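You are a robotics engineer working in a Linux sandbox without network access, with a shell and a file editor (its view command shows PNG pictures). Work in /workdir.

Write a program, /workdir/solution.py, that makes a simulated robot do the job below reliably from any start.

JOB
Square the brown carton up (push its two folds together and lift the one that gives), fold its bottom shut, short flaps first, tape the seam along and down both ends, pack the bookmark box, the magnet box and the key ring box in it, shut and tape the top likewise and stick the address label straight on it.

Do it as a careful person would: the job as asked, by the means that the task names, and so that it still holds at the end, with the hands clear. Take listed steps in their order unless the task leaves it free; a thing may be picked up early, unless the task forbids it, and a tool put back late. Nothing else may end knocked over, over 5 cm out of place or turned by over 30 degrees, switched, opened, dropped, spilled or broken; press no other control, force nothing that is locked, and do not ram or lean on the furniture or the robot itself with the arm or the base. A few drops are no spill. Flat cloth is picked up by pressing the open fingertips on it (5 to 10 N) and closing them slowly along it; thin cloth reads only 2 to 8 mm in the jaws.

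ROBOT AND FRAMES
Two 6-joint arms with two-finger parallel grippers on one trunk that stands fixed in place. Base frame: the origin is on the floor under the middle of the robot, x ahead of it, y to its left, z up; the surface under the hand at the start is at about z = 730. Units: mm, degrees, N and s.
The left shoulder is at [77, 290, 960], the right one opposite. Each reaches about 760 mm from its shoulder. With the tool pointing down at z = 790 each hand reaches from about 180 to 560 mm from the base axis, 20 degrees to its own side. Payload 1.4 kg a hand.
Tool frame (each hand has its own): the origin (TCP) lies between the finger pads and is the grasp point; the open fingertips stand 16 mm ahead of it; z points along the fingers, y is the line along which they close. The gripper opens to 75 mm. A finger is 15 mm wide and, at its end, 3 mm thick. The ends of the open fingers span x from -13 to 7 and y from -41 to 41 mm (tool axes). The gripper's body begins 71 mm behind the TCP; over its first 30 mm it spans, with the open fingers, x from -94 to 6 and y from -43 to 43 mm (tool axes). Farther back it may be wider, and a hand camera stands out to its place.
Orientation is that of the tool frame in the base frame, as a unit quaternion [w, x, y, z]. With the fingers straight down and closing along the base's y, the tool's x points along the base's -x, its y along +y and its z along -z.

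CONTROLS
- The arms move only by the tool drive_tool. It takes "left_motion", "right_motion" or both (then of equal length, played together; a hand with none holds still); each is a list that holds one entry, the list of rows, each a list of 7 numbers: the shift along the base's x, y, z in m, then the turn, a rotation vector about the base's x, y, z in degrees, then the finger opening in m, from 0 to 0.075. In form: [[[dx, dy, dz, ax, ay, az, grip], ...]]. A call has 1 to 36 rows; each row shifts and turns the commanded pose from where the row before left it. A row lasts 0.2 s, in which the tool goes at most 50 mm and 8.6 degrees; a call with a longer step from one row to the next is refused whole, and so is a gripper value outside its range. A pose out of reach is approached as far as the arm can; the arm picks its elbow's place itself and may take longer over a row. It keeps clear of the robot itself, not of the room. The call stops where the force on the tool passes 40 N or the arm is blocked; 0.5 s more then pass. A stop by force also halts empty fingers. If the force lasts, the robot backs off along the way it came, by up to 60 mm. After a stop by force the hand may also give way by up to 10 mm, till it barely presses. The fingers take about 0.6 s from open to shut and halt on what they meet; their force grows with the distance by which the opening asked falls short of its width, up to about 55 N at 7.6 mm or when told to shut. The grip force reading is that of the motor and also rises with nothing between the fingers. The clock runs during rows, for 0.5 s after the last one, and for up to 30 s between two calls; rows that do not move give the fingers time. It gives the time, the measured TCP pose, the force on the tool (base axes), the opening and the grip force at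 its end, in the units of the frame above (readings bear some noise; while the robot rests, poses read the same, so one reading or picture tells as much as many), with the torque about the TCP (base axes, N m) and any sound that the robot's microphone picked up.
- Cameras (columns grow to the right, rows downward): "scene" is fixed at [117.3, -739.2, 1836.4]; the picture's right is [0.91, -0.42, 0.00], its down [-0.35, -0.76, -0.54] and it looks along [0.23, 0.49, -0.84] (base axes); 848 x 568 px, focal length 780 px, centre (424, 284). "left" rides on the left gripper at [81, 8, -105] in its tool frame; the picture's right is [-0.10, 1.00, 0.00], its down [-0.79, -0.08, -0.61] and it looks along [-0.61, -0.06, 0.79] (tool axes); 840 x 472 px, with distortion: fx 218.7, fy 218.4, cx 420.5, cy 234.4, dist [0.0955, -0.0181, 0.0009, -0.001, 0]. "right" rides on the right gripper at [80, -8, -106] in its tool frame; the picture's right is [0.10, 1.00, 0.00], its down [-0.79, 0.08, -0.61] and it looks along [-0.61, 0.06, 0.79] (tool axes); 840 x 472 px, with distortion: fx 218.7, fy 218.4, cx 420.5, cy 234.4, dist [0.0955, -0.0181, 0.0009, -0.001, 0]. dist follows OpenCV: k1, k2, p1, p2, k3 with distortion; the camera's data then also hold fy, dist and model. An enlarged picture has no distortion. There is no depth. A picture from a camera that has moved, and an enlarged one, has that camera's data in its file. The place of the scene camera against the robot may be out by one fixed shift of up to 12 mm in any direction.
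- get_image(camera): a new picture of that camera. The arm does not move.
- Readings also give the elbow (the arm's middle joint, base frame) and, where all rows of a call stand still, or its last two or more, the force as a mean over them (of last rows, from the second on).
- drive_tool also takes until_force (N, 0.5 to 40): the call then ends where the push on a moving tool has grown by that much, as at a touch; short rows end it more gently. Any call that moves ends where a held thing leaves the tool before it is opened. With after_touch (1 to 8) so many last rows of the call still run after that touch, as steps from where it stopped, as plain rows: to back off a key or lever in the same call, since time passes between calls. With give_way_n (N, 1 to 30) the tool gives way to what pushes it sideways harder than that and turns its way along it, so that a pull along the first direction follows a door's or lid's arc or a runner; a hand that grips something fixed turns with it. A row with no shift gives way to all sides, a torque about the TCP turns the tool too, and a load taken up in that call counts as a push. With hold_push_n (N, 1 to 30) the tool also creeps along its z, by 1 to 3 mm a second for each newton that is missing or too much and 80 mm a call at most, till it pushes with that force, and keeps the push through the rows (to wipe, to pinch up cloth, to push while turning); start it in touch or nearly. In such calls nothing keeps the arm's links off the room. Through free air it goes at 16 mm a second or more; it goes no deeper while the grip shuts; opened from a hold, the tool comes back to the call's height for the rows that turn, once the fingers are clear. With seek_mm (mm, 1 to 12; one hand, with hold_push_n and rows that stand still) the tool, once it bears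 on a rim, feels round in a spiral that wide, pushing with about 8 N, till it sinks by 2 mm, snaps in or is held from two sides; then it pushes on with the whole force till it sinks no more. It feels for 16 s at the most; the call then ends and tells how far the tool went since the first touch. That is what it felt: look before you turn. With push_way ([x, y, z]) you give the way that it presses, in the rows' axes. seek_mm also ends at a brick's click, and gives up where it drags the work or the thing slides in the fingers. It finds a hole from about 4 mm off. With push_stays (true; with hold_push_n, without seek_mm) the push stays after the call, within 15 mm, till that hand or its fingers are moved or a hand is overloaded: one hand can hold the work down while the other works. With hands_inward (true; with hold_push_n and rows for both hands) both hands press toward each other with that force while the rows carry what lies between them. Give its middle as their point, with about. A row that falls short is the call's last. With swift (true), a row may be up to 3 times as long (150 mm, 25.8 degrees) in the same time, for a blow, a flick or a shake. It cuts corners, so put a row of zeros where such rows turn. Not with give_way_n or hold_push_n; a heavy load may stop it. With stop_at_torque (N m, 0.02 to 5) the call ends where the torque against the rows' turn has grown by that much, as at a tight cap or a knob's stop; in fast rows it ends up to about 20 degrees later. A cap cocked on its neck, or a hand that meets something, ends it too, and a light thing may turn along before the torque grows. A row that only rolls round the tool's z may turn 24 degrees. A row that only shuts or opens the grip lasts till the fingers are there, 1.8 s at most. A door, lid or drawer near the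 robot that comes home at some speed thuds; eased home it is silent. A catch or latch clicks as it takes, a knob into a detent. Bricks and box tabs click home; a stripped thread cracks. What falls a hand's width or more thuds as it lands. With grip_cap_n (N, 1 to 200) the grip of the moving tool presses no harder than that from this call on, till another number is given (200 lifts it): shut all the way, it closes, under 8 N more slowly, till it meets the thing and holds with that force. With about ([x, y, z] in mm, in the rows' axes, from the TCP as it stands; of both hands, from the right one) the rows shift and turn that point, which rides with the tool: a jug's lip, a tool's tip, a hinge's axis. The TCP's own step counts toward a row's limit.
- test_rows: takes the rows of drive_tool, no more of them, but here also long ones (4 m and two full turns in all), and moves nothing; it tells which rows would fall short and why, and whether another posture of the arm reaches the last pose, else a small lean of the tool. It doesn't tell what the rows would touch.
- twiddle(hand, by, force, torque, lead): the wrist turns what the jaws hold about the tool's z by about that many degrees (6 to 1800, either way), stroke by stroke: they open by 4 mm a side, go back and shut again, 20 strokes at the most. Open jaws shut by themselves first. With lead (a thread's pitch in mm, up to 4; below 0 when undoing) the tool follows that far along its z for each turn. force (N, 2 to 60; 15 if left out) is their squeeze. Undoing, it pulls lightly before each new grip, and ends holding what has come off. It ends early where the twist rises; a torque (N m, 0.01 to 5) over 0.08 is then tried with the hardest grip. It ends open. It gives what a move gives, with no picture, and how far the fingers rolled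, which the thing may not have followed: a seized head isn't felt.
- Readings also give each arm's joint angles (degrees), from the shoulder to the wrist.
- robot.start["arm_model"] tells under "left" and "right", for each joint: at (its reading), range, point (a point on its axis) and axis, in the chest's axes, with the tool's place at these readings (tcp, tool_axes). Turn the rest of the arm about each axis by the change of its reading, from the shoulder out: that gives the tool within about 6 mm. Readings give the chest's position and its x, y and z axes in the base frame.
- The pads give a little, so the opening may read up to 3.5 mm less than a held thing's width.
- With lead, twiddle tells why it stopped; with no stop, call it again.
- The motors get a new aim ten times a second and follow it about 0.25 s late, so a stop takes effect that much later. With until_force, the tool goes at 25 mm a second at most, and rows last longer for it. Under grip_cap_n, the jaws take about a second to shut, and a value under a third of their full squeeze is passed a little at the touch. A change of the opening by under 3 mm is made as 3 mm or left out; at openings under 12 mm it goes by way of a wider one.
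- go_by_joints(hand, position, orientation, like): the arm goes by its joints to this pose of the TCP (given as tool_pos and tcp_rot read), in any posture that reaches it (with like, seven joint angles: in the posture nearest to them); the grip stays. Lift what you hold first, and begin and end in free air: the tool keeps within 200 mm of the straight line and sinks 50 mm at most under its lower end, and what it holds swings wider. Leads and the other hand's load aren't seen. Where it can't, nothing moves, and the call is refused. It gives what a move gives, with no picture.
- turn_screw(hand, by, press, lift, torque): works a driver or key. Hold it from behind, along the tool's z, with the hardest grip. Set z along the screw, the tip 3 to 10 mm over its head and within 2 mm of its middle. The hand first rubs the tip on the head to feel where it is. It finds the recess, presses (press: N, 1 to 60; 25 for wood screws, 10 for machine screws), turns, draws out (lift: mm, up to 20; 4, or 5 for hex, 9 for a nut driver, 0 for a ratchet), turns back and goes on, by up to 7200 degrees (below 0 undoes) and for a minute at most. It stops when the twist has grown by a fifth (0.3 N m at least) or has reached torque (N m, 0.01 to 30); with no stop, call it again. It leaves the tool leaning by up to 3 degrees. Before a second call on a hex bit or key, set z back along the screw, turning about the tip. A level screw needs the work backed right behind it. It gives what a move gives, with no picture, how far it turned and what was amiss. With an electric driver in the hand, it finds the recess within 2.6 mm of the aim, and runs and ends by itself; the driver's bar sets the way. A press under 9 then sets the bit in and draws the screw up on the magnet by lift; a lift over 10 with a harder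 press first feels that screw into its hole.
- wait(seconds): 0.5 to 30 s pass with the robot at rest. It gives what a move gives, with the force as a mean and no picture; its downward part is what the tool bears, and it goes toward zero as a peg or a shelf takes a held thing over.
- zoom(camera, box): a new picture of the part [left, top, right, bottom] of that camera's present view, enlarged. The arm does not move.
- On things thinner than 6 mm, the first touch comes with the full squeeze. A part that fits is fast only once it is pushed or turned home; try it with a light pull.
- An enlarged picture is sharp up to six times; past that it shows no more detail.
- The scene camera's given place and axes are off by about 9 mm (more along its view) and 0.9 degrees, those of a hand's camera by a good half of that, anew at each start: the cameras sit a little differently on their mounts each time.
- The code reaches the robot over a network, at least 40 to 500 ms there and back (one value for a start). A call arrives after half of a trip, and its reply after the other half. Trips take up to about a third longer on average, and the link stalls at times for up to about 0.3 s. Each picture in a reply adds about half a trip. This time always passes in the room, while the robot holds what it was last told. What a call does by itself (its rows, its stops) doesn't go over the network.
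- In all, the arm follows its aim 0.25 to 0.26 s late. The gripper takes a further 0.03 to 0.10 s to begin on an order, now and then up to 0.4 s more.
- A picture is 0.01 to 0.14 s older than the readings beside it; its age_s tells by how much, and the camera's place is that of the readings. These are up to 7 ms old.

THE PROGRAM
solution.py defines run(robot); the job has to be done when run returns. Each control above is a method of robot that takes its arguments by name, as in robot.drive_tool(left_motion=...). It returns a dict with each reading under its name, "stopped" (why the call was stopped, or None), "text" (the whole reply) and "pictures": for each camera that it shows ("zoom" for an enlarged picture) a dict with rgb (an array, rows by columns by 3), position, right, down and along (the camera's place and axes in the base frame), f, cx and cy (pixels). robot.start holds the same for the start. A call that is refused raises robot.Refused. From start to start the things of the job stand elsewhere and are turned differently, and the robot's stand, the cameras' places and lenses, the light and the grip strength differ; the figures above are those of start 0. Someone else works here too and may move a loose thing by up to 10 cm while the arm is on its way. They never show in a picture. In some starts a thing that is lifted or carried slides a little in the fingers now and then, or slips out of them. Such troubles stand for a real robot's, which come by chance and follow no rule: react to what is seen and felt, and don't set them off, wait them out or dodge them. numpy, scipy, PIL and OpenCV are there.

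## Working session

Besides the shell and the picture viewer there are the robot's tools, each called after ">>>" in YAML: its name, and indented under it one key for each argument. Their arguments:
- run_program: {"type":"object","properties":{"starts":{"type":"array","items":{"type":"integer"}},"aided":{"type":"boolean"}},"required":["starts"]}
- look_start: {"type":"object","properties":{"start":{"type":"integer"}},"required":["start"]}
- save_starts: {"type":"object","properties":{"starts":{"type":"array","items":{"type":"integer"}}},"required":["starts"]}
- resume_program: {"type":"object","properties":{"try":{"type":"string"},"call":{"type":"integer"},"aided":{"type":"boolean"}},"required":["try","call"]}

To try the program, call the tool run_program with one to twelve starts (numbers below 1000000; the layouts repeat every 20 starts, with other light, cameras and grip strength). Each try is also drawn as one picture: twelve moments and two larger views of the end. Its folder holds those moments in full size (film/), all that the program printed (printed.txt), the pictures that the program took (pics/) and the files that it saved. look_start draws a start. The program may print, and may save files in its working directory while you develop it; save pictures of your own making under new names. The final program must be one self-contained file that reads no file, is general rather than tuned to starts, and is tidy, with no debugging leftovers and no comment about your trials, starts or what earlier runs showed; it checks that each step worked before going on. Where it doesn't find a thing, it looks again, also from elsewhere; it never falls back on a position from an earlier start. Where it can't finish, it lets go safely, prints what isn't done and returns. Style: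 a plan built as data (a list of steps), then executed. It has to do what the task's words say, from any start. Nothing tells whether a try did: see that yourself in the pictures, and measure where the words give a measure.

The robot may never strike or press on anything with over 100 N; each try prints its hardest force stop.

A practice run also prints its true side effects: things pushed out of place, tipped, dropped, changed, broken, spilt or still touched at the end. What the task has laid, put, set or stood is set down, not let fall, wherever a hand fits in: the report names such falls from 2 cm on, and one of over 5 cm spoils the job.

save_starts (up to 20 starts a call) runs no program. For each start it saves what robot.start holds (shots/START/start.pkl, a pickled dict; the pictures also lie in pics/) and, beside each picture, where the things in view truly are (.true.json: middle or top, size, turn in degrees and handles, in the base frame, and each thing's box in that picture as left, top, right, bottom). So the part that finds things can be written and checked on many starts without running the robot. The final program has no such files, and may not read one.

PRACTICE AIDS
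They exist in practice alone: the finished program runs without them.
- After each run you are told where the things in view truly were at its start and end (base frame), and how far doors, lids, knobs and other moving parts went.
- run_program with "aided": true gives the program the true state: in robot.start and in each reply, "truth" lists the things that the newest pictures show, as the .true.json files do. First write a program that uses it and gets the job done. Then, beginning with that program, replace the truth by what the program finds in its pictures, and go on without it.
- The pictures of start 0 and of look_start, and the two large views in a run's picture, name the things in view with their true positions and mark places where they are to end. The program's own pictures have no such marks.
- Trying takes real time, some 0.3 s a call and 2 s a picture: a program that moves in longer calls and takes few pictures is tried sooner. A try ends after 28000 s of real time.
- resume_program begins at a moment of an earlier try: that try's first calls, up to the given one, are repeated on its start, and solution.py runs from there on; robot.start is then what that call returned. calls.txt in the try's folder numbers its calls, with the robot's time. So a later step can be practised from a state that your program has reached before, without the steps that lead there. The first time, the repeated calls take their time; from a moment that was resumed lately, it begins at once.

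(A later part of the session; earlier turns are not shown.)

```bash
cd /workdir/dev; cat > a2.py <<'EOF'
from an import *
D={'left':[],'right':[]}
for d in sorted(glob.glob('/workdir/runs/0[1-4]*')):
    run=os.path.basename(d)[:3]
    try: Rr=recs(run)
    except Exception: continue
    if int(run)<15: continue
    prev={}
    for r,cmd in Rr:
        if r['stopped']: continue
        for h in D:
            q=np.array(r[h+'_joint angles'])[[0,1,3,4,5,6]]; qc,m=ik(h,*cmd[h])
            if qc is None or m<2: continue
            if h in prev and np.abs(prev[h]-qc).max()<1e-3: continue
            mv=qc-prev.get(h,qc); prev[h]=qc
            J=jac(h,q); tau=J[:3].T@r[h+'_contact_force']/1000+J[3:].T@r[h+'_torque']
            D[h].append(np.r_[q-qc,tau,mv,int(run)])
for h in D:
    A=np.array(D[h]); print(h,len(A))
    for j in range(6):
        x=A[:,6+j]; y=A[:,j]; s=np.tanh(A[:,12+j]/1.)
        X=np.c_[x,s,np.ones_like(x)]; w=np.ones(len(x))
        for _ in range(10): k=np.linalg.lstsq(X*w[:,None],y*w,rcond=None)[0]; e=y-X@k; w=1/np.sqrt(1+(e/.3)**2)
        free=np.abs(x)<np.percentile(np.abs(x),50)
        print('  J%d K=%.1f Nm/rad  dir %.2f  c %.2f  res %.2f / %.2f  tau range %.1f %.1f'%(j+1,57.3/k[0],k[1],k[2],np.median(np.abs(e)),e.std(),x.min(),x.max()))
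EOF
python3 a2.py
```

```text
left 214
  J1 K=393.2 Nm/rad  dir -0.04  c 0.01  res 0.12 / 0.18  tau range -9.5 2.3
  J2 K=482.3 Nm/rad  dir -0.11  c -0.06  res 0.22 / 0.41  tau range -8.7 1.6
  J3 K=1443.5 Nm/rad  dir -0.23  c -0.10  res 0.29 / 0.53  tau range -7.2 2.3
  J4 K=50.0 Nm/rad  dir -0.45  c 0.24  res 0.65 / 1.48  tau range -3.3 1.7
  J5 K=19.5 Nm/rad  dir -0.17  c 0.13  res 0.39 / 0.79  tau range -1.4 2.9
  J6 K=14.5 Nm/rad  dir -0.47  c -0.03  res 0.23 / 0.47  tau range -1.2 0.4
right 279
  J1 K=327.9 Nm/rad  dir -0.03  c 0.01  res 0.15 / 0.80  tau range -7.5 2.4
  J2 K=448.3 Nm/rad  dir -0.09  c 0.05  res 0.25 / 0.51  tau range -9.5 5.1
  J3 K=1308.7 Nm/rad  dir -0.15  c -0.03  res 0.39 / 0.98  tau range -5.3 5.0
  J4 K=60.9 Nm/rad  dir -0.50  c -0.03  res 0.64 / 2.15  tau range -1.1 1.7
  J5 K=14.6 Nm/rad  dir -0.15  c 0.36  res 0.52 / 1.25  tau range -1.9 1.5
  J6 K=11.2 Nm/rad  dir -0.23  c 0.01  res 0.28 / 1.26  tau range -1.0 0.5
```

```bash
cd /workdir/dev; python3 - <<'EOF'
s=open('c8.py').read()
s=s[:s.index('class Gun')]+'''class Gun:
    def __init__(s,b,c,Q): s.b,s.c,s.Q=b,c+[0,0,52.7],Q; s.dp=V(0,0,0); s.dR=np.eye(3); s.off=V(0,0,0); s.offR=np.eye(3)
    def rot(s,psi): return s.Q@Rz(-90)@N0@Rz(psi)
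    def read(s):
        p,R=s.b.pose('right'); R=R@GR.T; return s.Q.T@(p+R@(ROLLER-GP)-s.c)+s.off,s.offR@R
    def calib(s):
        o,Rg=gunframe(s.b); x,R=s.read(); s.off=s.off+s.Q.T@(o-s.c)-x; s.offR=Rg@R.T@s.offR; print('off',s.off,rotvec(s.offR))
    def at(s,u,dz,psi,pu=0,pz=0):
        R=s.dR@s.rot(psi-pu*.17); return dict(right=(s.c+s.Q@(V(0,u+pu,dz-pz)+s.dp)+R@(GP-ROLLER),R@GR,0))
    def go(s,u,dz,psi,pu=0,pz=0,free=(1,1,1),v=8,tag=None):
        s.b.go(s.at(u,dz,psi,pu,pz),v=v,w=4); x,R=s.read(); s.dp=s.dp+.8*V(*free)*(V(0,u,dz)-x)
        e=s.Q.T@rotvec(s.rot(psi)@R.T)*V(min(free),1,1); s.dR=rv(s.Q@e*.5)@s.dR
        print('#%d'%s.b.n,tag or '',(u,dz,psi),'at',x,'e',e,'dp',s.dp,'F',s.Q.T@s.b.force('right'),'L',s.Q.T@s.b.force('left'))
'''
open('c8.py','w').write(s)
EOF
cat > t22.py <<'EOF'
def run(robot):
    b=Bot(robot); b.g['left']=34; b.look(); b.show('start'); c,Q=upright(b); G=Gun(b,c,Q)
    G.calib(); G.go(-150,-45,2); G.go(-135,-45,2); G.calib(); G.go(-128,-45,2)
    G.go(-125,-45,2,pu=42,free=(1,0,1)); G.go(-125,-25,2,pu=40,free=(1,0,1)); G.go(-125,-5,2,pu=35,free=(1,0,1))
    G.go(-125,6,2,pu=8,free=(1,0,1)); G.go(-122,15,4,free=(1,0,1));  G.go(-108,15,8,free=(1,0,1)); where(b,'over')
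    for u in(-102,-80,-55,-30,-5,20): G.go(u,11.5,10,pz=14,free=(1,1,0))
    where(b,'top')
    shift(b,'left',[0,0,25],v=5,tag='L up'); where(b,'free')
EOF
./mk c1.py c3.py c4.py c5.py c6.py c7.py c8.py t22.py; ./dry 042_start7 -1
```

```text
dry ok
```

>>> resume_program:
  try: "042_start7"
  call: 137
  aided: true

```text
start 7: the program ran to its end; ended at 245 s after 31 calls; force stops 0; side effects: order carton back bottom is still touched; order carton front bottom is still touched; order gun is still touched; picture: runs/045_start7/film.png
truly, at the start (base frame, mm): brown carton middle [443.0, -89.0, 732.0], turned -87.0 degrees; bookmark box middle [459.0, 279.0, 742.0], turned 51.0 degrees; brown carton inside top [399.0, -92.0, 813.0], turned -87.0 degrees; magnet box middle [523.0, 127.0, 746.0], turned 24.0 degrees; key ring box middle [373.0, 126.0, 744.0], turned -145.0 degrees; address label middle [695.0, 114.0, 805.0], turned -94.0 degrees; brown carton left bottom flap middle [354.0, -64.0, 738.0], turned to 0.0 degrees (shut 90.0, open 0.0); brown carton front bottom flap middle [352.0, -94.0, 732.0], turned to 0.0 degrees (shut 90.0, open 0.0); brown carton left wall middle [441.0, -59.0, 738.0], turned to 2.0 degrees (shut 90.0, open 0.0); brown carton back bottom flap middle [361.0, -254.0, 741.0], turned to 0.0 degrees (shut 90.0, open 0.0); brown carton right bottom flap middle [367.0, -284.0, 735.0], turned to -0.0 degrees (shut 90.0, open 0.0); brown carton back wall middle [452.0, -249.0, 741.0], turned to 178.0 degrees (shut 90.0, open 0.0); brown carton left top flap middle [529.0, -54.0, 738.0], turned to 0.0 degrees (shut 90.0, open 0.0); brown carton front top flap middle [534.0, -84.0, 732.0], turned to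 0.0 degrees (shut 90.0, open 0.0); brown carton right wall middle [454.0, -279.0, 735.0], turned to 2.0 degrees (shut 90.0, open 0.0); chipboard gift tag middle [170.0, 690.0, 761.0], turned 6.0 degrees
truly, at the end (base frame, mm): brown carton middle [305.0, -78.0, 861.0], turned -84.0 degrees; bookmark box middle [459.0, 279.0, 742.0], turned 51.0 degrees; brown carton inside top [386.0, -70.0, 906.0], turned -84.0 degrees; magnet box middle [523.0, 127.0, 746.0], turned 24.0 degrees; address label middle [695.0, 114.0, 805.0], turned -94.0 degrees; brown carton left bottom flap middle [379.0, -1.0, 908.0], turned to 90.0 degrees (shut 90.0, open 0.0); teal tape gun middle [389.0, -86.0, 1075.0], turned -80.0 degrees; brown carton left wall middle [376.0, 40.0, 861.0], turned to 88.9 degrees (shut 90.0, open 0.0); brown carton back bottom flap middle [427.0, -69.0, 912.0], turned to 90.3 degrees (shut 90.0, open 0.0); brown carton front bottom flap middle [345.0, -74.0, 912.0], turned to 90.3 degrees (shut 90.0, open 0.0); brown carton back wall middle [468.0, -65.0, 861.0], turned to 91.1 degrees (shut 90.0, open 0.0); brown carton right bottom flap middle [394.0, -142.0, 908.0], turned to 90.0 degrees (shut 90.0, open 0.0); brown carton left top flap middle [376.0, 40.0, 774.0], turned to -0.0 degrees (shut 90.0, open 0.0); brown carton back top flap middle [467.0, -65.0, 770.0], turned to 0.9 degrees (shut 90.0, open 0.0); brown carton front top flap middle [306.0, -78.0, 770.0], turned to 1.5 degrees (shut 90.0, open 0.0); brown carton right wall middle [397.0, -183.0, 861.0], turned to 88.9 degrees (shut 90.0, open 0.0)
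truly, parts that move: brown carton left bottom flap turns from 90 (shut) to 0 (open) degrees: 0 at the start, 0 to 90 on the way, 90 at the end; brown carton front bottom flap turns from 90 (shut) to 0 (open) degrees: 0 at the start, 0 to 90.3 on the way, 90.3 at the end; brown carton left wall turns from 90 (shut) to 0 (open) degrees: 2 at the start, 2 to 88.9 on the way, 88.9 at the end; brown carton back bottom flap turns from 90 (shut) to 0 (open) degrees: 0 at the start, 0 to 90.3 on the way, 90.3 at the end; brown carton right bottom flap turns from 90 (shut) to 0 (open) degrees: -0 at the start, -0 to 90 on the way, 90 at the end; brown carton back wall turns from 90 (shut) to 0 (open) degrees: 178 at the start, 91.1 to 178 on the way, 91.1 at the end; brown carton left top flap turns from 90 (shut) to 0 (open) degrees: 0 at the start, 0 to 0 on the way, -0 at the end; brown carton front top flap turns from 90 (shut) to 0 (open) degrees: 0 at the start, -0.6 to 1.5 on the way, 1.5 at the end
```

```bash
cd /workdir; dev/L 150; dev/Z zoom 3 .55
```

```text
#1 start t=220 L[386.6  -3.4 925.2] F[-1.6  0.1 19.6] g34 R[ 384.4 -252.3 1044.9] F[-0.2 -0.6 -3.6] g22 in[386, -78, 906] y-87 w89 b:90,90,90,90 t:-0,
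off [-8.7 -7.1 -1.2] [-2.5  2.6 -0.6]
#3  (-150, -45, 2) at [  -8.2 -158.9  -48.1] e [ 2.5 -3.   1.2] dp [6.6 7.1 2.5] F [ 1.3  0.3 -2.8] L [-0.9  0.7 20.4]
#4  (-135, -45, 2) at [  -3.4 -135.7  -46.9] e [ 1.2 -1.9  0.7] dp [9.3 7.7 4. ] F [ 0.7 -0.5 -3.8] L [-0.9 -0.5 20.1]
off [-8.6 -8.  -2.6] [-2.4  2.6 -0.6]
#6  (-128, -45, 2) at [   1.  -130.   -46.3] e [ 0.8 -0.7 -0. ] dp [8.5 9.3 5. ] F [ 1.2 -0.1 -4.6] L [ 0.2 -0.1 20.3]
#7  (-125, -45, 2) at [   0.4 -120.   -53.3] e [-0.  -0.6  2.2] dp [ 8.2  9.3 11.6] F [ 0.6 -2.5 -3.8] L [-0.7  0.4 20.5]
  >> None 8 heard: rip
#8  (-125, -25, 2) at [   0.3 -120.2  -28.8] e [-0.  -0.5  1.5] dp [ 8.   9.3 14.7] F [-0.5 -3.2 -5.7] L [-0.3 -0.3 20.2]
#9  (-125, -5, 2) at [   2.  -120.6   -3.8] e [-0.  -0.1  1.2] dp [ 6.4  9.3 13.7] F [-0.9 -4.2 -6. ] L [-1.3  0.2 21.3]
#10  (-125, 6, 2) at [   2.7 -115.4   14.6] e [-0.   0.5 -2. ] dp [4.2 9.3 6.8] F [-0.7 -0.5 -5.1] L [-1.7 -1.3 20.3]
#11  (-122, 15, 4) at [  -0.1 -120.5   18.5] e [-0.   0.5 -1.6] dp [4.3 9.3 4. ] F [-0.  -0.3 -5.1] L [-1.2 -0.  18.9]
#12  (-108, 15, 8) at [   0.1 -107.1   16.1] e [ 0.   0.7 -1.2] dp [4.2 9.3 3.2] F [-0.7 -0.6 -5.9] L [-1.1 -1.  20. ]
    over roller w,u,dz [   1.7 -110.6   16.9] rot [-9.4 -1.1  0.8] c [386.5 -79.5 861. ]
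  >> None 17 heard: rip
#17  (-102, 11.5, 10) at [  11.  -105.3    9.2] e [0.  2.4 0.1] dp [-4.6 12.   3.2] F [-4.1 -1.3  2.5] L [ 0.   0.6 18.7]
#18  (-80, 11.5, 10) at [  6.5 -75.7   9.8] e [ 0.   2.  -0.2] dp [-9.8  8.5  3.2] F [ 0.6 -0.5 -1.8] L [-0.6 -0.1 20.4]
  >> None 19 heard: rip
#19  (-55, 11.5, 10) at [  1.8 -54.1   9.2] e [-0.   1.  -0.4] dp [-11.3   7.8   3.2] F [ 0.4 -0.7 -1.5] L [-0.1 -0.9 20. ]
#20  (-30, 11.5, 10) at [ -1.5 -30.2   8.6] e [-0.   0.1 -0.4] dp [-10.1   7.9   3.2] F [ 0.  -1.2 -3.5] L [-0.9 -1.1 19.7]
#21  (-5, 11.5, 10) at [-0.8 -4.6  8.3] e [-0.   0.1 -0.4] dp [-9.4  7.6  3.2] F [-1.  -1.2 -0.9] L [-0.5  0.3 20. ]
#22  (20, 11.5, 10) at [-0.7 20.5  8.1] e [-0. -0.  0.] dp [-8.9  7.2  3.2] F [-1.1 -1.4 -3.6] L [-1.   0.1 19.6]
    top roller w,u,dz [ 4.8 12.  11.7] rot [-12.3  -1.3   0.1] c [387.  -79.5 861. ]
  >> L up 27 heard: snap, rip
#27 L up t=244 L[382.1  12.9 930.3] F[ 0.9 -2.1  3.8] g34 in[386, -70, 906] y-84 w89 b:90,90,90,90 t:-0,0,2,3
    free roller w,u,dz [ 5.3  6.8 12. ] rot [-11.5  -1.1  -2.2] c [386.5 -71.5 861. ]
/workdir/runs/045_start7 3 (1398, 312)
```

View /workdir/w/a.png

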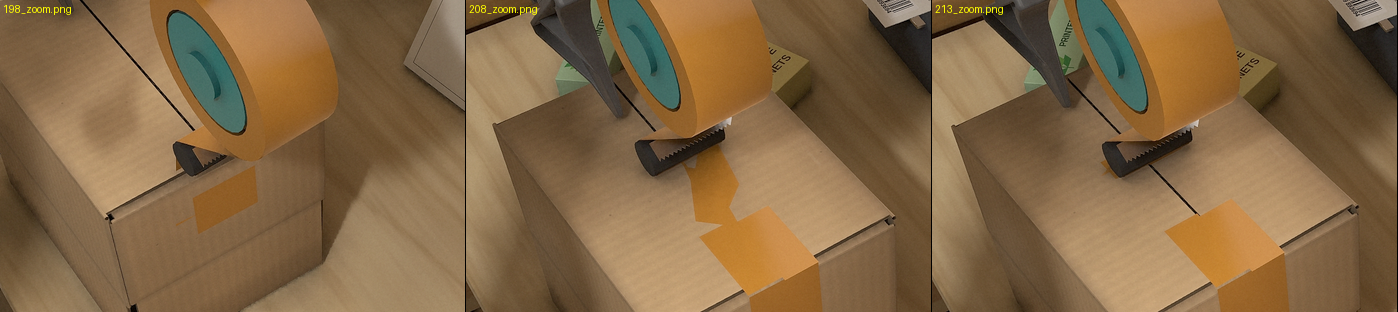

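```bash
cd /workdir/dev; cat > hdr.py <<'EOF'
from kin import *
import sys
exec(open('/workdir/dev/lib.py').read().replace("_log=open('log.txt','w')","_log=sys.stdout").replace("_rec=open('rec.pkl','wb')",""))
exec(open('/workdir/dev/c3.py').read())
EOF
cat > g8.py <<'EOF'
from hdr import *
from u import pic,atz
c=pic('/workdir/start0/pics/000_scene.png'); print('pole base',atz(c,110,283,893),atz(c,137,283,893), 'pole up',[atz(c,15,70,z) for z in(1100,1200,1300)])
exec(open('c8.py').read())
def margin(c,top,yaw,tilt,psi1=50):
    Q=Rz(yaw); worst=99; GR=tool(0,tilt,180)
    for u,dz,psi in((-150,-45,2),(-85,-45,-5),(-110,15,8),(15,0,15),(70,0,35),(120,11,psi1),(90,-45,psi1+6),(140,-45,psi1)):
        R=Q@Rz(-90)@N0@Rz(psi); o=V(*c,top)+Q@[0,u,dz]; p=o+R@(GP-ROLLER)
        P=np.array([[*(o+R@(V(x,-17,0)-ROLLER)),22] for x in(-150,-100)])
        worst=min(worst,slack('right',p,R@GR,20,()),gap_to(P,PLATE))
        if worst<-5: break
    return worst
for tilt in(15,26,35):
  print('tilt',tilt)
  for x in(340,380,420,460):
    for y in(-40,-100,-160,-220):
        print('  ',x,y,*['%3d:%3d/%-3d'%(h,*[margin((x,y),t,h,tilt) for t in(836,914)]) for h in(0,10,20,30,40,50,60)])
EOF
python3 g8.py
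```

```text
pole base [-35.9   2.7 893. ] [ -0.6 -13.7 893. ] pole up [array([ -42.1,  239.1, 1100. ]), array([ -20.5,  106.3, 1200. ]), array([   1.2,  -26.6, 1300. ])]
tilt 15
   340 -40   0:-48/-57  10:  8/-33  20: -1/12   30:-11/17   40:-12/22   50:-12/27   60:-12/30 
   340 -100   0:  6/-36  10:  9/9    20: -1/12   30:-11/17   40:-12/21   50:-12/25   60:-12/19 
   340 -160   0:  7/7    10:  9/9    20: -1/13   30:-11/16   40:-12/19   50:-12/19   60:-21/10 
   340 -220   0:  8/8    10: 11/11   20: -1/14   30:-11/16   40:-12/17   50:-21/11   60:-29/7  
   380 -40   0:-43/-52  10: 11/-30  20: 16/16   30:  9/21   40: -3/27   50: -4/33   60: -4/29 
   380 -100   0:  8/-31  10: 12/12   20: 17/17   30:  9/22   40: -3/27   50: -4/29   60: -4/17 
   380 -160   0: 10/10   10: 14/14   20: 18/18   30:  9/22   40: -3/27   50: -4/17   60:-23/8  
   380 -220   0: 12/12   10: 16/16   20: 19/19   30:  9/23   40: -3/17   50:-23/8    60:-33/4  
   420 -40   0:-41/-49  10: 14/-30  20: 20/20   30: 26/26   40: 29/32   50: 17/39   60:  8/29 
   420 -100   0: 11/-30  10: 16/16   20: 21/21   30: 27/27   40: 29/33   50: 17/29   60:  8/17 
   420 -160   0: 13/13   10: 18/18   20: 23/23   30: 28/28   40: 22/29   50:  9/17   60:-23/8  
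   420 -220   0: 16/16   10: 20/20   20: 25/25   30: 22/28   40:  9/17   50:-23/8    60:-34/3  
   460 -40   0:-43/-50  10: 18/-32  20: 24/24   30: 30/30   40: 36/37   50: 27/44   60: 18/30 
   460 -100   0: 14/-32  10: 20/20   20: 25/25   30: 32/32   40: 28/39   50: 20/30   60: 11/18 
   460 -160   0: 17/17   10: 22/22   20: 28/28   30: 30/34   40: 21/31   50: 11/19   60:-20/9  
   460 -220   0: 20/20   10: 25/25   20: 31/31   30: 22/31   40: 12/19   50:-20/9    60:-31/3  
tilt 26
   340 -40   0:-23/-41  10:-50/-59  20:-31/-39  30:  0/14   40:  0/18   50:  0/22   60:  0/27 
   340 -100   0:-48/-58  10:-30/-40  20:  2/12   30:  0/14   40:  0/17   50:  0/21   60:  0/24 
   340 -160   0:-30/-39  10: 12/3    20:  2/12   30:  0/14   40:  0/17   50:  0/19   60:  0/20 
   340 -220   0: 12/-21  10: 12/12   20:  2/13   30:  0/14   40:  0/16   50:  0/17   60:  0/16 
   380 -40   0:-68/-41  10:-47/-56  20: 14/-35  30: 12/17   40:  4/22   50:  1/27   60:  1/33 
   380 -100   0:-47/-57  10: 12/-37  20: 14/14   30: 12/18   40:  4/22   50:  1/26   60:  1/28 
   380 -160   0:  7/-37  10: 13/13   20: 15/15   30: 12/19   40:  4/22   50:  1/26   60:  1/18 
   380 -220   0: 12/12   10: 14/14   20: 16/16   30: 12/20   40:  4/22   50:  1/19   60:-22/13 
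   420 -40   0:-67/-41  10:-45/-55  20: 16/-33  30: 21/21   40: 22/26   50: 15/32   60: 13/39 
   420 -100   0:-47/-56  10: 14/-35  20: 17/17   30: 22/22   40: 22/27   50: 15/33   60: 13/27 
   420 -160   0: 12/-37  10: 15/15   20: 19/19   30: 24/24   40: 22/28   50: 15/27   60:  5/17 
   420 -220   0: 14/14   10: 17/17   20: 21/21   30: 25/25   40: 19/28   50:  5/17   60:-25/10 
   460 -40   0:-32/-44  10:-45/-54  20: 19/-33  30: 24/24   40: 31/31   50: 38/38   60: 32/39 
   460 -100   0:-47/-57  10: 16/-35  20: 21/21   30: 26/26   40: 32/32   50: 33/39   60: 19/27 
   460 -160   0: 10/-37  10: 18/18   20: 23/23   30: 28/28   40: 34/34   50: 19/28   60:  6/17 
   460 -220   0: 16/16   10: 20/20   20: 26/26   30: 31/31   40: 20/29   50:  7/18   60:-24/-30
tilt 35
   340 -40   0:-40/-52  10:-63/-38  20:-45/-55  30: 10/-37  40: 12/18   50: 12/20   60: 12/24 
   340 -100   0:-59/-35  10:-44/-54  20:-21/-37  30: 12/6    40: 12/17   50: 12/19   60: 12/22 
   340 -160   0:-40/-20  10:-27/-35  20: 12/-22  30: 12/16   40: 12/17   50: 12/19   60: 12/20 
   340 -220   0:-27/-32  10: 11/-26  20: 12/9    30: 12/16   40: 12/17   50: 12/17   60: 12/17 
   380 -40   0:-41/-53  10:-63/-39  20:-43/-53  30: 16/-33  40: 12/20   50: 12/24   60: 12/29 
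   380 -100   0:-61/-36  10:-43/-53  20: 13/-35  30: 16/18   40: 12/20   50: 12/24   60: 12/28 
   380 -160   0:-41/-52  10:  5/-35  20: 17/12   30: 16/18   40: 12/20   50: 12/23   60: 12/26 
   380 -220   0:  2/-33  10: 16/7    20: 17/17   30: 16/19   40: 12/21   50: 12/23   60:  7/18 
   420 -40   0:-44/-56  10:-63/-40  20:-41/-52  30: 19/-31  40: 23/23   50: 23/28   60: 21/34 
   420 -100   0:-62/-38  10:-43/-53  20: 17/-33  30: 20/20   40: 24/24   50: 23/29   60: 21/34 
   420 -160   0:-43/-53  10: 16/-34  20: 18/18   30: 21/21   40: 25/25   50: 23/29   60: 13/26 
   420 -220   0: 11/-35  10: 17/17   20: 19/19   30: 23/23   40: 27/27   50: 15/27   60:  2/11 
   460 -40   0:-47/-58  10:-30/-42  20:-41/-51  30: 22/-30  40: 27/27   50: 33/33   60: 37/14 
   460 -100   0:-65/-42  10:-43/-54  20: 19/-33  30: 23/23   40: 28/28   50: 34/34   60: 26/11 
   460 -160   0:-45/-55  10: 17/-35  20: 20/20   30: 25/25   40: 30/30   50: 28/34   60: 13/-32
   460 -220   0: 17/-37  10: 19/19   20: 22/22   30: 27/27   40: 29/32   50: 15/22   60:  2/-37
```

```bash
cd /workdir/dev; cat > a3.py <<'EOF'
from an import *
for d in sorted(glob.glob('/workdir/runs/0[1-4]*')):
    run=os.path.basename(d)[:3]
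    if int(run)<14: continue
    try: Rr=recs(run)
    except Exception: continue
    prev={}; n=0
    for r,cmd in Rr:
        if r['stopped']: continue
        for h in BASE:
            q=np.array(r[h+'_joint angles'])[[0,1,3,4,5,6]]; qc,m=ik(h,*cmd[h])
            if qc is None or m<2: continue
            if h in prev and np.abs(prev[h]-qc).max()<1e-3: continue
            prev[h]=qc; F=np.array(r[h+'_contact_force'])
            J=jac(h,q); tau=J[:3].T@F/1000+J[3:].T@r[h+'_torque']
            if np.linalg.norm(F)>13 and n<2: n+=1; print(run,h[0],'F',F,'dq',q-qc,'tau',tau,'dp',r[h+'_tool_pos']-cmd[h][0])
EOF
python3 a3.py | cut -c1-190
```

```text
015 l F [-2.7 -1.1 17.4] dq [-0.1 -1.2 -0.5  0.2  4.5 -1.8] tau [ 1.4 -8.1 -3.9  0.1  1.  -0.2] dp [14.1 -1.1 17.7]
015 l F [-5.   5.4 16.8] dq [-0.1 -1.4  0.2 -0.6 -2.1  0.5] tau [-1.3 -6.3 -1.6  0.  -0.7  0. ] dp [ 3.4 -3.  15.4]
016 r F [  1.3 -13.1   5.5] dq [-0.9 -0.5  0.2 -1.6  4.2 -1.6] tau [-5.3 -2.6 -2.1 -0.5  1.3 -0.2] dp [  1.6 -18.9  -7.2]
016 r F [  3.9 -16.4  15.6] dq [-1.1 -0.9  0.  -0.3  3.7 -1.4] tau [-6.6 -6.4 -4.5 -0.3  0.7 -0.2] dp [  0.5 -17.9  -1.1]
017 r F [ -1.6 -10.7   8.6] dq [-0.8 -0.5  0.   0.6  1.8 -1.1] tau [-4.2 -3.2 -1.6  0.6  0.6 -0.1] dp [-2.7 -9.9  0.9]
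017 r F [ -0.9 -12.1   5.9] dq [-0.7  0.2 -0.8  4.6  6.1 -2.1] tau [-4.5 -1.7  0.5  1.7  1.4 -0.4] dp [ -1.7 -27.7  -3.3]
018 r F [  1.8 -12.3   5. ] dq [-0.8 -0.  -0.5 -0.2  4.  -1.4] tau [-4.8 -2.4 -2.4 -0.7  0.8 -0.2] dp [ -0.7 -14.9  -7.3]
018 r F [ -1.5 -14.1  12.3] dq [-1.1 -0.5 -0.5  1.   1.7 -1.1] tau [-5.5 -4.6 -3.1 -0.   0.4 -0.1] dp [ -0.4 -11.4   0.8]
020 l F [-0.7 20.6  6.2] dq [-1.3 -0.3 -0.  -1.4  6.   0.5] tau [-8.3 -1.8  0.9 -0.7  1.4  0.2] dp [25.4 16.2  4.5]
020 r F [ -3.6 -20.5   6.1] dq [-1.8  0.3  0.3 -3.5  2.6  2.3] tau [-7.5 -1.9 -0.8 -0.6  0.5  0.3] dp [  9.5 -17.9   1.3]
022 l F [ 1.2 -0.5 14.2] dq [ 0.1 -1.3  0.7  0.3  0.2  0.3] tau [-0.2 -6.9 -3.8 -0.3 -0.1  0. ] dp [-0.9 -0.2  7.7]
023 r F [ 0.5 -9.5 23.4] dq [-0.8 -0.7 -1.4  3.5 -4.9  1. ] tau [-3.8 -9.5 -4.7  0.5 -1.9  0.4] dp [-3.7  3.2 21.5]
024 r F [ 2.2 -5.4 11.8] dq [-0.4 -0.3 -0.4  3.1 -4.2  0.6] tau [-2.3 -4.5 -2.8  0.2 -0.8  0.1] dp [-7.   6.3 15. ]
032 r F [-11.9  -0.4   7.3] dq [ 0.6  0.2 -1.2  4.9 -3.9  2. ] tau [ 2.1 -2.5 -0.2  1.3 -1.1  0.4] dp [-22.2   5.2  -0.1]
032 l F [12.8  3.7  8.9] dq [-0.8 -0.7 -0.3 -9.1  7.4 -3.1] tau [-5.8 -4.2 -5.2 -2.6  1.9 -0.8] dp [44.6 -0.4 33. ]
033 r F [-0.8  4.9 12.6] dq [ 0.6 -0.4 -0.8 -1.2 -2.5  1.4] tau [ 1.6 -3.8 -3.6 -0.7 -0.9  0.2] dp [ 4.6 13.5 10.1]
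033 r F [-2.8  6.8 18.9] dq [ 0.9 -0.7 -1.1 -3.  -5.   2.2] tau [ 2.4 -5.5 -4.8 -0.6 -1.4  0.4] dp [ 9.5 23.  17.6]
034 r F [-10.3  -3.5  14.4] dq [-0.2 -1.  -0.6  3.7 -2.4 -1.9] tau [ 1.  -4.8 -2.3  0.3 -0.6 -0.4] dp [-11.4   1.2   4.7]
034 l F [ 4.2  4.7 11.4] dq [-0.5 -1.  -0.8 -3.6  0.5  1.7] tau [-2.9 -5.1 -4.  -1.3 -0.1  0.4] dp [15.2 -7.6 22. ]
037 l F [-3.4  6.  14.1] dq [ 0.2 -1.1 -0.5  2.2 -1.6  1.4] tau [-0.5 -5.1 -2.7  0.4 -0.5  0.1] dp [-9.9 -1.1  7.8]
038 l F [-6.7  2.2 13.2] dq [ 0.4 -0.6 -0.9  1.  -2.   1. ] tau [ 1.1 -5.6 -3.1 -0.3 -0.7  0.2] dp [-6.3 -6.2  9. ]
038 l F [-9.9  3.8 13.4] dq [ 0.3 -0.7 -1.   0.9 -2.5  1. ] tau [ 1.6 -5.9 -2.5  0.1 -0.8  0.1] dp [-6.3 -7.5 10.4]
039 l F [ 2.1  7.7 16.5] dq [-0.6 -0.7 -1.1 -4.2  1.5 -0.5] tau [-3.  -7.  -5.2 -1.4  0.1 -0. ] dp [23.4 -6.  20.8]
039 l F [-0.1 11.1 20.2] dq [-0.6 -1.3 -1.2 -4.4  1.5 -0.5] tau [-3.5 -8.7 -5.8 -1.3  0.1 -0.1] dp [23.9 -6.6 25.6]
040 l F [ 0.2  1.9 14. ] dq [-0.1  0.   0.5 -1.2 -0.3 -0.1] tau [-0.7 -6.1 -4.8 -1.6 -0.4  0.1] dp [ 0.8 -1.1 -0.4]
041 l F [-0.5  1.7 20.2] dq [-0.1  0.  -0.7 -4.4 -4.2  0.1] tau [-0.4 -8.2 -6.  -1.2 -1.3  0.3] dp [  8.8 -19.   13.5]
042 l F [ 0.5  0.7 19.8] dq [-0.   0.1  0.1 -0.4 -0.1  0.1] tau [-0.4 -8.2 -6.4 -1.6 -1.3  0.2] dp [ 0.7 -0.3 -0.2]
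043 l F [-0.1  0.7 20. ] dq [ 0.  -0.1  0.1 -0.2 -0.   0.1] tau [-0.2 -8.3 -6.3 -1.5 -1.3  0.2] dp [0. 0. 0.]
044 l F [-0.6  0.4 20.6] dq [ 0.  -0.1  0.1 -0.2 -0.   0.1] tau [ 0.  -8.5 -6.5 -1.5 -1.4  0.2] dp [0. 0. 0.]
045 l F [-0.9  0.6 20.4] dq [ 0.  -0.1  0.1 -0.2 -0.   0.1] tau [ 0.1 -8.4 -6.3 -1.4 -1.5  0.2] dp [0. 0. 0.]
```

```bash
cd /workdir/dev; python3 - <<'EOF'
from an import *
exec(open('c8.py').read().replace('V(','np.array(').replace('np.array(142,-51,0)','np.array([142,-51,0])').split('GP,GR')[0])
for r,c in recs('042')[-5:]: 
    R=quat2R(r['right_tcp_rot']); print(r['right_contact_force'],r['right_torque'],R.T@r['right_contact_force'],R.T@r['right_torque']*1000)
s=open('lib.py').read()
s=s.replace("KJ=np.array([300,300,300,25,17,10.])","KJ=np.array([300,300,280,17,15,12.])")
s=s.replace("        s.cmd={h:s.pose(h) for h in H}\n","        s.cmd={h:s.held(h) for h in H}\n")
s=s.replace("    def sync(s,h): s.cmd[h]=s.pose(h)\n","""    def held(s,h):
        q=np.array(s.r[h+'_joint angles'])[[0,1,3,4,5,6]]; J=jac(h,q); F=s.force(h); p,R=s.pose(h)
        if np.linalg.norm(F)<2.8: return p,R
        p0,R0=fk(h,q); p1,R1=fk(h,q-np.degrees((J[:3].T@F/1000+J[3:].T@s.r[h+'_torque'])/KJ)); return p+p1-p0,R1@R0.T@R
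    def sync(s,h): s.cmd[h]=s.pose(h)
""")
s=s.replace('''def loaded(h,p,R,F,at=(3,0,16)):''','''def loaded(h,p,R,F,at=(3,0,16),*more):''')
s=s.replace('''    return fk(h,q+np.degrees(tau/KJ))''','''    for F,at in more: tau=tau+J[:3].T@F/1000+J[3:].T@np.cross(R@np.asarray(at,float)/1000,F)
    return fk(h,q+np.degrees(tau/KJ))''')
open('lib.py','w').write(s)
s=open('c8.py').read()
s=s.replace("tool(0,26,180)","tool(0,18,180)").replace("V(-42,-17,2)","V(-38,-17,0)")
a=s.index("    def at(s,u,dz"); 
s=s[:a]+'''    def at(s,u,dz,psi,pu=0,pz=0):
        R=s.dR@s.rot(psi); p=s.c+s.Q@(V(0,u,dz)+s.dp)+R@(GP-ROLLER)
        return dict(right=(*loaded('right',p,R@GR,s.Q@[0,pu,-pz],GR.T@(ROLLER-GP),(V(0,0,4.6),GR.T@(V(20,-10,0)-GP))),0))
    def go(s,u,dz,psi,pu=0,pz=0,free=(1,1,1),v=8,tag=None):
        s.b.go(s.at(u,dz,psi,pu,pz),v=v,w=4); x,R=s.read(); s.dp=s.dp+.7*V(*free)*(V(0,u,dz)-x)
        e=s.Q.T@rotvec(s.rot(psi)@R.T)*V(min(free),1,1); s.dR=rv(s.Q@e*.5)@s.dR
        print('#%d'%s.b.n,tag or '',(u,dz,psi),'at',x,'e',e,'dp',s.dp,'F',s.Q.T@s.b.force('right'),'L',s.Q.T@s.b.force('left'))
'''
open('c8.py','w').write(s)
s=open('c7.py').read()
a=s.index("    RN=Q@Ry(-8)")
s=s[:a]+'''    RN=Q@tool(-90,40); N=lambda phi,lift,up=0,F=0:(*loaded('left',on(-1,phi,lift,72,62)+Q@[19,0,up]-RN@TIP,RN,Q@[F*cs(phi)[0],0,-F*cs(phi)[1]]),34)
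    travel(b,left=N(36,20,45)); b.go(dict(left=N(36,15)))
    b.go(*[dict(left=N(f,2,0,F)) for f,F in((36,0),(48,1),(60,2.5))],v=8,tag='near60'); b.go(*[dict(left=N(f,2,0,F)) for f,F in((75,4),(90,6))],v=8,tag='near90')
    b.go(dict(left=N(90,2,0,13),right=(b.cmd['right'][0]+[0,0,10],)),v=4); shift(b,'right',[0,0,70]); b.show('held')
'''
s=s.replace("b.go(dict(right=A(78,0)),dict(right=A(90,-1)),v=8,tag='far90'); press(b,'right',6)","b.go(dict(right=A(78,0)),dict(right=(*loaded('right',*A(90,2)[:2],[0,0,-8]),0)),v=8,tag='far90')")
open('c7.py','w').write(s)
EOF
cat > t23.py <<'EOF'
def run(robot):
    b=Bot(robot); b.look(); b.show('start')
    shear(b,(400,-160),18,125); b.look()
    if DRY:
        c,Q=V(400,-160,861),Rz(18)
        b.truth['left wall']['centre']=c+Q@[0,111,0]; b.truth['right wall']['centre']=c-Q@[0,111,0]; b.note=lambda r:0
    fold(b,True,138,g=50,off=12,tilt=30); b.go({h:(b.cmd[h][0]+[0,0,60],) for h in H}); b.look()
    longs(b); travel(b,right=PARK['right']); b.look(); b.show('x')
EOF
./mk c1.py c3.py c4.py c5.py c6.py c7.py c8.py t23.py; ./dry 031_start7 -1
```

```text
[-1.9, 0.7, 3.5] [-0.23, 0.2, -0.01] [ 0.8 -1.9 -3.5] [ -24.6 -304.     1.6]
[-1.5, -2.4, 6.0] [-0.42, 0.09, -0.02] [ 0.1  0.7 -6.6] [-215.9 -361.4  -87.9]
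[0.9, -1.7, -5.3] [-0.18, 0.07, -0.04] [-2.7  1.9  4.6] [ -88.8 -176.     5.6]
[-0.5, 0.2, -4.4] [0.14, -0.01, 0.0] [4.  0.5 1.8] [-68.5 -18.  121.2]
[0.0, 0.0, -3.0] [0.1, 0.0, 0.03] [2.6 0.2 1.5] [-74.9  -9.1  72.1]
DRY FAIL RuntimeError('unreachable shear120 left 1 (2, (None, np.float64(-12.170434444536966))) [424.7 -55.8 974. ]') [36, 420, 344, 91]
```

```bash
cd /workdir/dev; cat >> c6.py <<'EOF'
def carry(b,spot,yaw1):
    c,Q=upright(b); yaw=np.degrees(np.arctan2(Q[1,0],Q[0,0]))
    def at(c,yaw,up=0,g=0,back=0):
        R=tool(yaw,20); return {h:(V(c[0],c[1],730+258-22+up)+Rz(yaw)@[-10,k*111.7,0]-back*R[:,2],R,g) for h,k in(('left',1),('right',-1))}
    travel(b,**at(c,yaw,15,75,50)); b.go(at(c,yaw,0,75),tag='at flaps'); b.go(at(c,yaw,0,0),grip_cap_n=200,tag='pinch')
    b.go(at(c,yaw,8),at(spot,yaw1,8),v=15,tag='carry'); b.go(at(spot,yaw1,0),v=5,tag='down')
    b.go(at(spot,yaw1,0,70),lax=True); b.go(at(spot,yaw1,15,70,45),tag='free')
EOF
sed -i 's/shear(b,(400,-160),18,125)/carry(b,(390,-145),18)/; s/V(400,-160,861)/V(390,-145,861)/' t23.py;  ./mk c1.py c3.py c4.py c5.py c6.py c7.py c8.py t23.py; ./dry 031_start7 -1
```

```text
DRY FAIL RuntimeError('unreachable free left 2 (2, (array([ 53.9,  44.4,  31.2,  98. , 109. ,  70.8]), np.float64(-10.02420915645871))) [ 331.3  -46.6 1023.3]') [36, 427, 353, 91]
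```

```bash
cd /workdir/dev; python3 - <<'EOF'
s=open('c6.py').read()
s=s.replace("R=tool(yaw,20); return {h:(V(c[0],c[1],730+258-22+up)+Rz(yaw)@[-10,k*111.7,0]-back*R[:,2],R,g) for h,k in(('left',1),('right',-1))}","R=tool(yaw,25); return {h:(V(c[0],c[1],730+258-22+up)+Rz(yaw)@[-10,k*111.7,0]-back*R[:,2],Ry(-back*.3)@R,g) for h,k in(('left',1),('right',-1))}")
open('c6.py','w').write(s)
EOF
./mk c1.py c3.py c4.py c5.py c6.py c7.py c8.py t23.py; ./dry 031_start7 -1
```

```text
DRY FAIL RuntimeError('unreachable goal None right [ 445.4 -292.2 1027.6] [  -8.3   18.8   73.6   86.3   55.5 -120.7]') [36, 431, 362, 154]
```

```bash
cd /workdir/dev; sed -i "s/R={h:Q@Ry(-pitch)@tool(-90\*k,tilt) for h,k in SIDE.items()}/R={h:(Q if k>0 else Rz(-12)@Q)@Ry(-pitch)@tool(-90*k,tilt) for h,k in SIDE.items()}/" c7.py; sed -i 's/g=50,off=12/g=36,off=8/' t23.py; ./mk c1.py c3.py c4.py c5.py c6.py c7.py c8.py t23.py; ./dry 031_start7 -1; grep -v '>>' /tmp/dry/log.txt | tail -2 | cut -c1-100
```

```text
dry ok
#43 held t=108 L[350.1 -48.  904.1] F[ 0.3 -0.8  0.1] g34 R[ 413.7 -188.9 1003.1] F[ 0.6 -2.   0. ] 
#45 x t=108 L[350.1 -48.  904.1] F[ 0.3 -0.8  0.1] g34 R[ 170. -540. 1020.] F[ 0.6 -2.   0. ] g0 in[
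```

>>> resume_program:
  try: "031_start7"
  call: 67
  aided: true

```text
start 7: the program ran to its end; ended at 192 s after 45 calls; force stops 0; side effects: order carton back bottom is still touched; order carton front bottom is still touched; picture: runs/046_start7/film.png
truly, at the start (base frame, mm): brown carton middle [443.0, -89.0, 732.0], turned -87.0 degrees; bookmark box middle [459.0, 279.0, 742.0], turned 51.0 degrees; brown carton inside top [399.0, -92.0, 813.0], turned -87.0 degrees; magnet box middle [523.0, 127.0, 746.0], turned 24.0 degrees; key ring box middle [373.0, 126.0, 744.0], turned -145.0 degrees; address label middle [695.0, 114.0, 805.0], turned -94.0 degrees; brown carton left bottom flap middle [354.0, -64.0, 738.0], turned to 0.0 degrees (shut 90.0, open 0.0); brown carton front bottom flap middle [352.0, -94.0, 732.0], turned to 0.0 degrees (shut 90.0, open 0.0); brown carton left wall middle [441.0, -59.0, 738.0], turned to 2.0 degrees (shut 90.0, open 0.0); brown carton back bottom flap middle [361.0, -254.0, 741.0], turned to 0.0 degrees (shut 90.0, open 0.0); brown carton right bottom flap middle [367.0, -284.0, 735.0], turned to -0.0 degrees (shut 90.0, open 0.0); brown carton back wall middle [452.0, -249.0, 741.0], turned to 178.0 degrees (shut 90.0, open 0.0); brown carton left top flap middle [529.0, -54.0, 738.0], turned to 0.0 degrees (shut 90.0, open 0.0); brown carton front top flap middle [534.0, -84.0, 732.0], turned to 0.0 degrees (shut 90.0, open 0.0); brown carton right wall middle [454.0, -279.0, 735.0], turned to 2.0 degrees (shut 90.0, open 0.0); chipboard gift tag middle [170.0, 690.0, 761.0], turned 6.0 degrees
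truly, at the end (base frame, mm): brown carton middle [315.0, -165.0, 861.0], turned -71.0 degrees; bookmark box middle [459.0, 279.0, 742.0], turned 51.0 degrees; brown carton inside top [392.0, -139.0, 906.0], turned -71.0 degrees; magnet box middle [523.0, 127.0, 746.0], turned 24.0 degrees; key ring box middle [373.0, 126.0, 744.0], turned -145.0 degrees; address label middle [695.0, 114.0, 805.0], turned -94.0 degrees; brown carton left bottom flap middle [370.0, -73.0, 908.0], turned to 90.0 degrees (shut 90.0, open 0.0); brown carton left wall middle [357.0, -34.0, 861.0], turned to 88.7 degrees (shut 90.0, open 0.0); brown carton front bottom flap middle [353.0, -152.0, 912.0], turned to 90.3 degrees (shut 90.0, open 0.0); brown carton back bottom flap middle [433.0, -129.0, 912.0], turned to 90.3 degrees (shut 90.0, open 0.0); brown carton back wall middle [471.0, -116.0, 861.0], turned to 91.3 degrees (shut 90.0, open 0.0); brown carton right bottom flap middle [416.0, -207.0, 908.0], turned to 90.0 degrees (shut 90.0, open 0.0); brown carton left top flap middle [357.0, -34.0, 774.0], turned to -0.0 degrees (shut 90.0, open 0.0); brown carton front top flap middle [314.0, -165.0, 770.0], turned to -0.7 degrees (shut 90.0, open 0.0); brown carton right wall middle [429.0, -246.0, 861.0], turned to 88.7 degrees (shut 90.0, open 0.0); brown carton right top flap middle [428.0, -246.0, 774.0], turned to 0.4 degrees (shut 90.0, open 0.0)
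truly, parts that move: brown carton left bottom flap turns from 90 (shut) to 0 (open) degrees: 0 at the start, -0.4 to 136.9 on the way, 90 at the end; brown carton front bottom flap turns from 90 (shut) to 0 (open) degrees: 0 at the start, -3.2 to 90.3 on the way, 90.3 at the end; brown carton left wall turns from 90 (shut) to 0 (open) degrees: 2 at the start, 2 to 88.7 on the way, 88.7 at the end; brown carton back bottom flap turns from 90 (shut) to 0 (open) degrees: 0 at the start, -3.2 to 90.3 on the way, 90.3 at the end; brown carton right bottom flap turns from 90 (shut) to 0 (open) degrees: -0 at the start, -0 to 136.5 on the way, 90 at the end; brown carton back wall turns from 90 (shut) to 0 (open) degrees: 178 at the start, 91.3 to 178 on the way, 91.3 at the end; brown carton left top flap turns from 90 (shut) to 0 (open) degrees: 0 at the start, 0 to 0 on the way, -0 at the end; brown carton front top flap turns from 90 (shut) to 0 (open) degrees: 0 at the start, -0.7 to 1.4 on the way, -0.7 at the end
```

```bash
cd /workdir; dev/L 170; tail -1 $(ls -td runs/* | head -1)/calls.txt
```

```text
#1 start t=108 L[ 253.9  380.9 1041.2] F[-0.7 -0.1 -0.4] g70 R[ 167.3 -542.6 1017.4] F[ 0.2 -1.4  0.3] g70 in[381, -74, 906] y-86 w86 b:1,0,?,? t:?,?,?,?
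#3 at flaps t=113 L[362.   31.9 965.3] F[-1.1  2.5 -1.7] g75 R[ 379.8 -190.3  970.1] F[-1.1 -0.7 -0.5] g75 in[381, -74, 906] y-86 w86 b:1,0,-1,-1 t:-0,0,-0,?
#4 pinch t=114 L[362.4  29.6 964.9] F[-0.6  0.5 -0.3] g2 R[ 379.  -189.   969.1] F[ 1.4 -0.6 -0.2] g2 in[385, -76, 906] y-83 w87 b:-0,2,-1,-1 t:-0,0,0,?
#5 carry t=116 L[343.4 -43.5 973.4] F[-1.3  2.2 -1.7] g2 R[ 415.1 -253.9  975.6] F[-2.   0.2 -0.4] g2 in[385, -76, 906] y-83 w87 b:-0,1,-1,-1 t:-0,0,0,1
#6 down t=117 L[344.3 -43.2 966.5] F[-0.2 -2.4  3.5] g2 R[ 415.6 -253.2  969. ] F[0.8 0.6 2.3] g2 in[385, -76, 906] y-83 w87 b:-0,1,-1,-1 t:-0,0,0,3
#8 free t=121 L[ 325.5  -47.9 1020.3] F[-0.9  1.3 -0.1] g70 R[ 397.5 -258.6 1023.1] F[ 1.9  0.  -0.3] g70 in[385, -76, 906] y-83 w86 b:-0,1,-1,-1 t:-0,0,0,2
#11 beside t=125 L[343.  -13.6 981.2] F[-0.1  2.1  0. ] g36 R[ 442.3 -269.8  984.4] F[ 2.6 -0.2  0.7] g36 in[390, -139, 906] y-69 w86 b:-0,1,-1,-1 t:-0,0,0,2
#12 fold30 t=128 L[355.7 -41.6 971. ] F[-1.5  6.4  1.8] g36 R[ 434.7 -236.4  978.4] F[ 3.2 -5.   2.7] g36 in[389, -135, 906] y-69 w85 b:22,26,-1,-1 t:-0,0,0,2
#13 fold60 t=129 L[363.1 -62.3 952.6] F[-2.4  3.9  6.8] g36 R[ 428.3 -214.4  959.9] F[ 1.5 -5.5  3.6] g36 in[390, -136, 906] y-69 w85 b:58,57,-3,-3 t:-0,0,0,2
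#14 fold90 t=131 L[375.7 -84.7 929.8] F[-0.4  2.1  5.1] g36 R[ 423.5 -199.9  932.6] F[ 1.4 -1.9  4.1] g36 in[393, -140, 906] y-70 w88 b:95,96,-2,-2 t:-0,0,0,3
#15 fold138 t=134 L[371.4 -81.8 884.9] F[ 1.4 -2.6  1.8] g36 R[ 419.3 -206.6  884.2] F[-1.2  0.9  1.4] g36 in[392, -140, 906] y-70 w88 b:137,136,-2,-2 t:-0,0,0,2
#17 off t=138 L[ 370.7  -85.5 1022.2] F[-1.7  3.3 -1.2] g36 R[ 417.8 -201.1 1023.9] F[-0.4 -1.  -1. ] g36 in[392, -140, 906] y-70 w88 b:72,72,-2,-2 t:-0,0,1,2
#18 rest t=142 L[ 370.7  -85.5 1022.3] F[-0.4  0.4 -1.2] g36 R[ 417.8 -201.1 1023.9] F[-1.6  0.5 -0.9] g36 in[392, -140, 906] y-70 w88 b:72,72,-2,-2 t:-0,0,1,2
#22 hold t=148 L[437.  -35.4 968.5] F[-1.2 -0.1 -0.4] g50 R[ 359.6 -158.   921.9] F[-0.2 -0.5  2.8] g75 in[392, -137, 906] y-70 w88 b:88,95,-2,-2 t:-0,0,0,2
#23 pinch t=150 L[439.1 -35.4 969. ] F[ 0.2 -0.1  0.9] g2 in[391, -137, 906] y-70 w88 b:88,96,-2,1 t:-0,0,0,2
#24 42 t=152 L[404.1 -47.2 955.7] F[1.5 0.2 1.1] g2 in[390, -138, 906] y-70 w88 b:86,96,-2,41 t:-0,0,1,2
#25 A on t=158 L[389.7 -54.4 935.6] F[-1.4  2.1  0.9] g2 R[ 433.8 -181.   956.4] F[ 0.6 -0.7  6.9] g0 in[388, -139, 906] y-70 w88 b:87,89,-2,66 t:-0,0,1,2
#26 open t=160 L[389.6 -54.4 935.5] F[0.2 0.5 0.3] g26 in[388, -138, 906] y-70 w88 b:87,89,-2,67 t:-0,0,1,2
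#27 B off t=161 L[352.6   4.7 938. ] F[ 0.8 -0.6 -0.5] g26 in[388, -138, 906] y-70 w88 b:87,89,-2,67 t:-0,0,1,2
#28 far90 t=162 R[ 427.5 -182.1  931.8] F[-1.1  0.2 11.6] g0 in[387, -138, 906] y-70 w88 b:90,90,-2,90 t:-0,0,1,2
#31 pinch t=167 L[280.2 -88.7 969.1] F[-1.8  0.4  0.6] g2 in[387, -139, 906] y-70 w88 b:90,90,-2,90 t:-0,0,1,2
#32 42 t=170 L[317.4 -74.4 956.6] F[-1.9  0.3  1.8] g2 in[389, -138, 906] y-71 w88 b:90,90,38,90 t:-0,0,1,2
#33 68 t=172 L[330.8 -70.9 936. ] F[0.2 1.2 3.3] g2 in[389, -139, 906] y-71 w88 b:90,90,66,90 t:-0,0,1,1
#35 38 t=174 L[314.7 -77.2 958.4] F[ 0.9  0.6 -0.5] g2 in[390, -140, 906] y-71 w89 b:90,90,36,90 t:-0,0,1,1
#36 open t=175 L[314.7 -77.2 957.9] F[-0.2  0.   0.4] g34 in[390, -139, 906] y-71 w89 b:90,90,32,90 t:-0,0,1,1
#37 B off t=176 L[297.4 -10.9 967.1] F[ 1.  -0.8 -0.4] g34 in[390, -139, 906] y-71 w89 b:90,90,32,90 t:-0,0,1,1
#40 near60 t=182 L[350.9 -69.9 961.1] F[-2.2  1.7  3.2] g34 in[391, -139, 906] y-71 w89 b:90,90,58,90 t:-0,0,0,1
#41 near90 t=183 L[357.6 -68.1 929.8] F[-1.   1.6 12.3] g34 in[391, -139, 906] y-71 w89 b:90,90,90,90 t:-0,0,0,1
#43 held t=186 L[357.6 -66.8 927.9] F[-2.5  2.9 18.9] g34 R[ 420.7 -184.5 1005.3] F[-1.1  0.3 -1.2] g0 in[392, -139, 906] y-71 w89 b:90,90,90,90 t:-0,0,-0,1
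#45 x t=191 L[357.9 -66.7 927.9] F[-2.4  3.5 19. ] g34 R[ 172.8 -538.6 1021.1] F[ 0.6 -0.8  0.6] g0 in[392, -139, 906] y-71 w89 b:90,90,90,90 t:-0,0,-1,1
112 191.6 s get_image
```

```bash
cd /workdir/dev; cat >> c8.py <<'EOF'
def gun_boxes(o,R):
    at=lambda p:o+R@(V(*p)-ROLLER)
    return [box(at((45,8,0)),R@Rz(a),[52,22,29]) for a in(0,45,90,135)]+[box(at((-80,-17,0)),R,[75,11,20]),box(at((115,-35,0)),R,[38,28,29])]
EOF
cat > g9.py <<'EOF'
from hdr import *
exec(open('c8.py').read())
def ball_gap(A,B): return (np.linalg.norm(A[:,None,:3]-B[None,:,:3],axis=2)-A[:,None,3]-B[None,:,3]).min()
c0=(392,-139); Q=Rz(19)
for top in(914,836):
    c=V(*c0,top); obs=[];RH=[]
    for u,dz,psi in((95,11,48),(122,8,50),(125,-45,50)):
        R=Q@Rz(-90)@N0@Rz(psi); o=c+Q@[0,u,dz]; p=o+R@(GP-ROLLER); obs+=gun_boxes(o,R); RH.append(hull('right',p,R@GR,20,ik('right',p,R@GR)[0]))
    RH=np.vstack(RH); res=[]
    for u in(-40,-20,0):
      for w in(0,25,45):
        best=(-99,)
        for az in range(-150,1,30):
          for tilt in(10,20,30):
            for roll in range(-120,121,30):
                R=Q@tool(az,tilt,roll); m=99
                for up in(0,40):
                    p=c+Q@[w,u,up]-R@TIP; m=min(m,slack('left',p,R,0,obs))
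                    if m<best[0]: break
                    m=min(m,ball_gap(hull('left',p,R,0,ik('left',p,R)[0]),RH))
                if m>best[0]: best=(round(m),az,tilt,roll)
        print(top,u,w,best)
EOF
python3 g9.py
```

```text
Traceback (most recent call last):
  File "/workdir/dev/g9.py", line 20, in <module>
    m=min(m,ball_gap(hull('left',p,R,0,ik('left',p,R)[0]),RH))
                     ~~~~^^^^^^^^^^^^^^^^^^^^^^^^^^^^^^^^
  File "<string>", line 11, in hull
  File "/workdir/dev/kin.py", line 23, in fk
    R=Rz(s*q[0]); p=BASE[h]+R@[20,0,0]; pts=[p]
           ~^^^
TypeError: 'NoneType' object is not subscriptable
```

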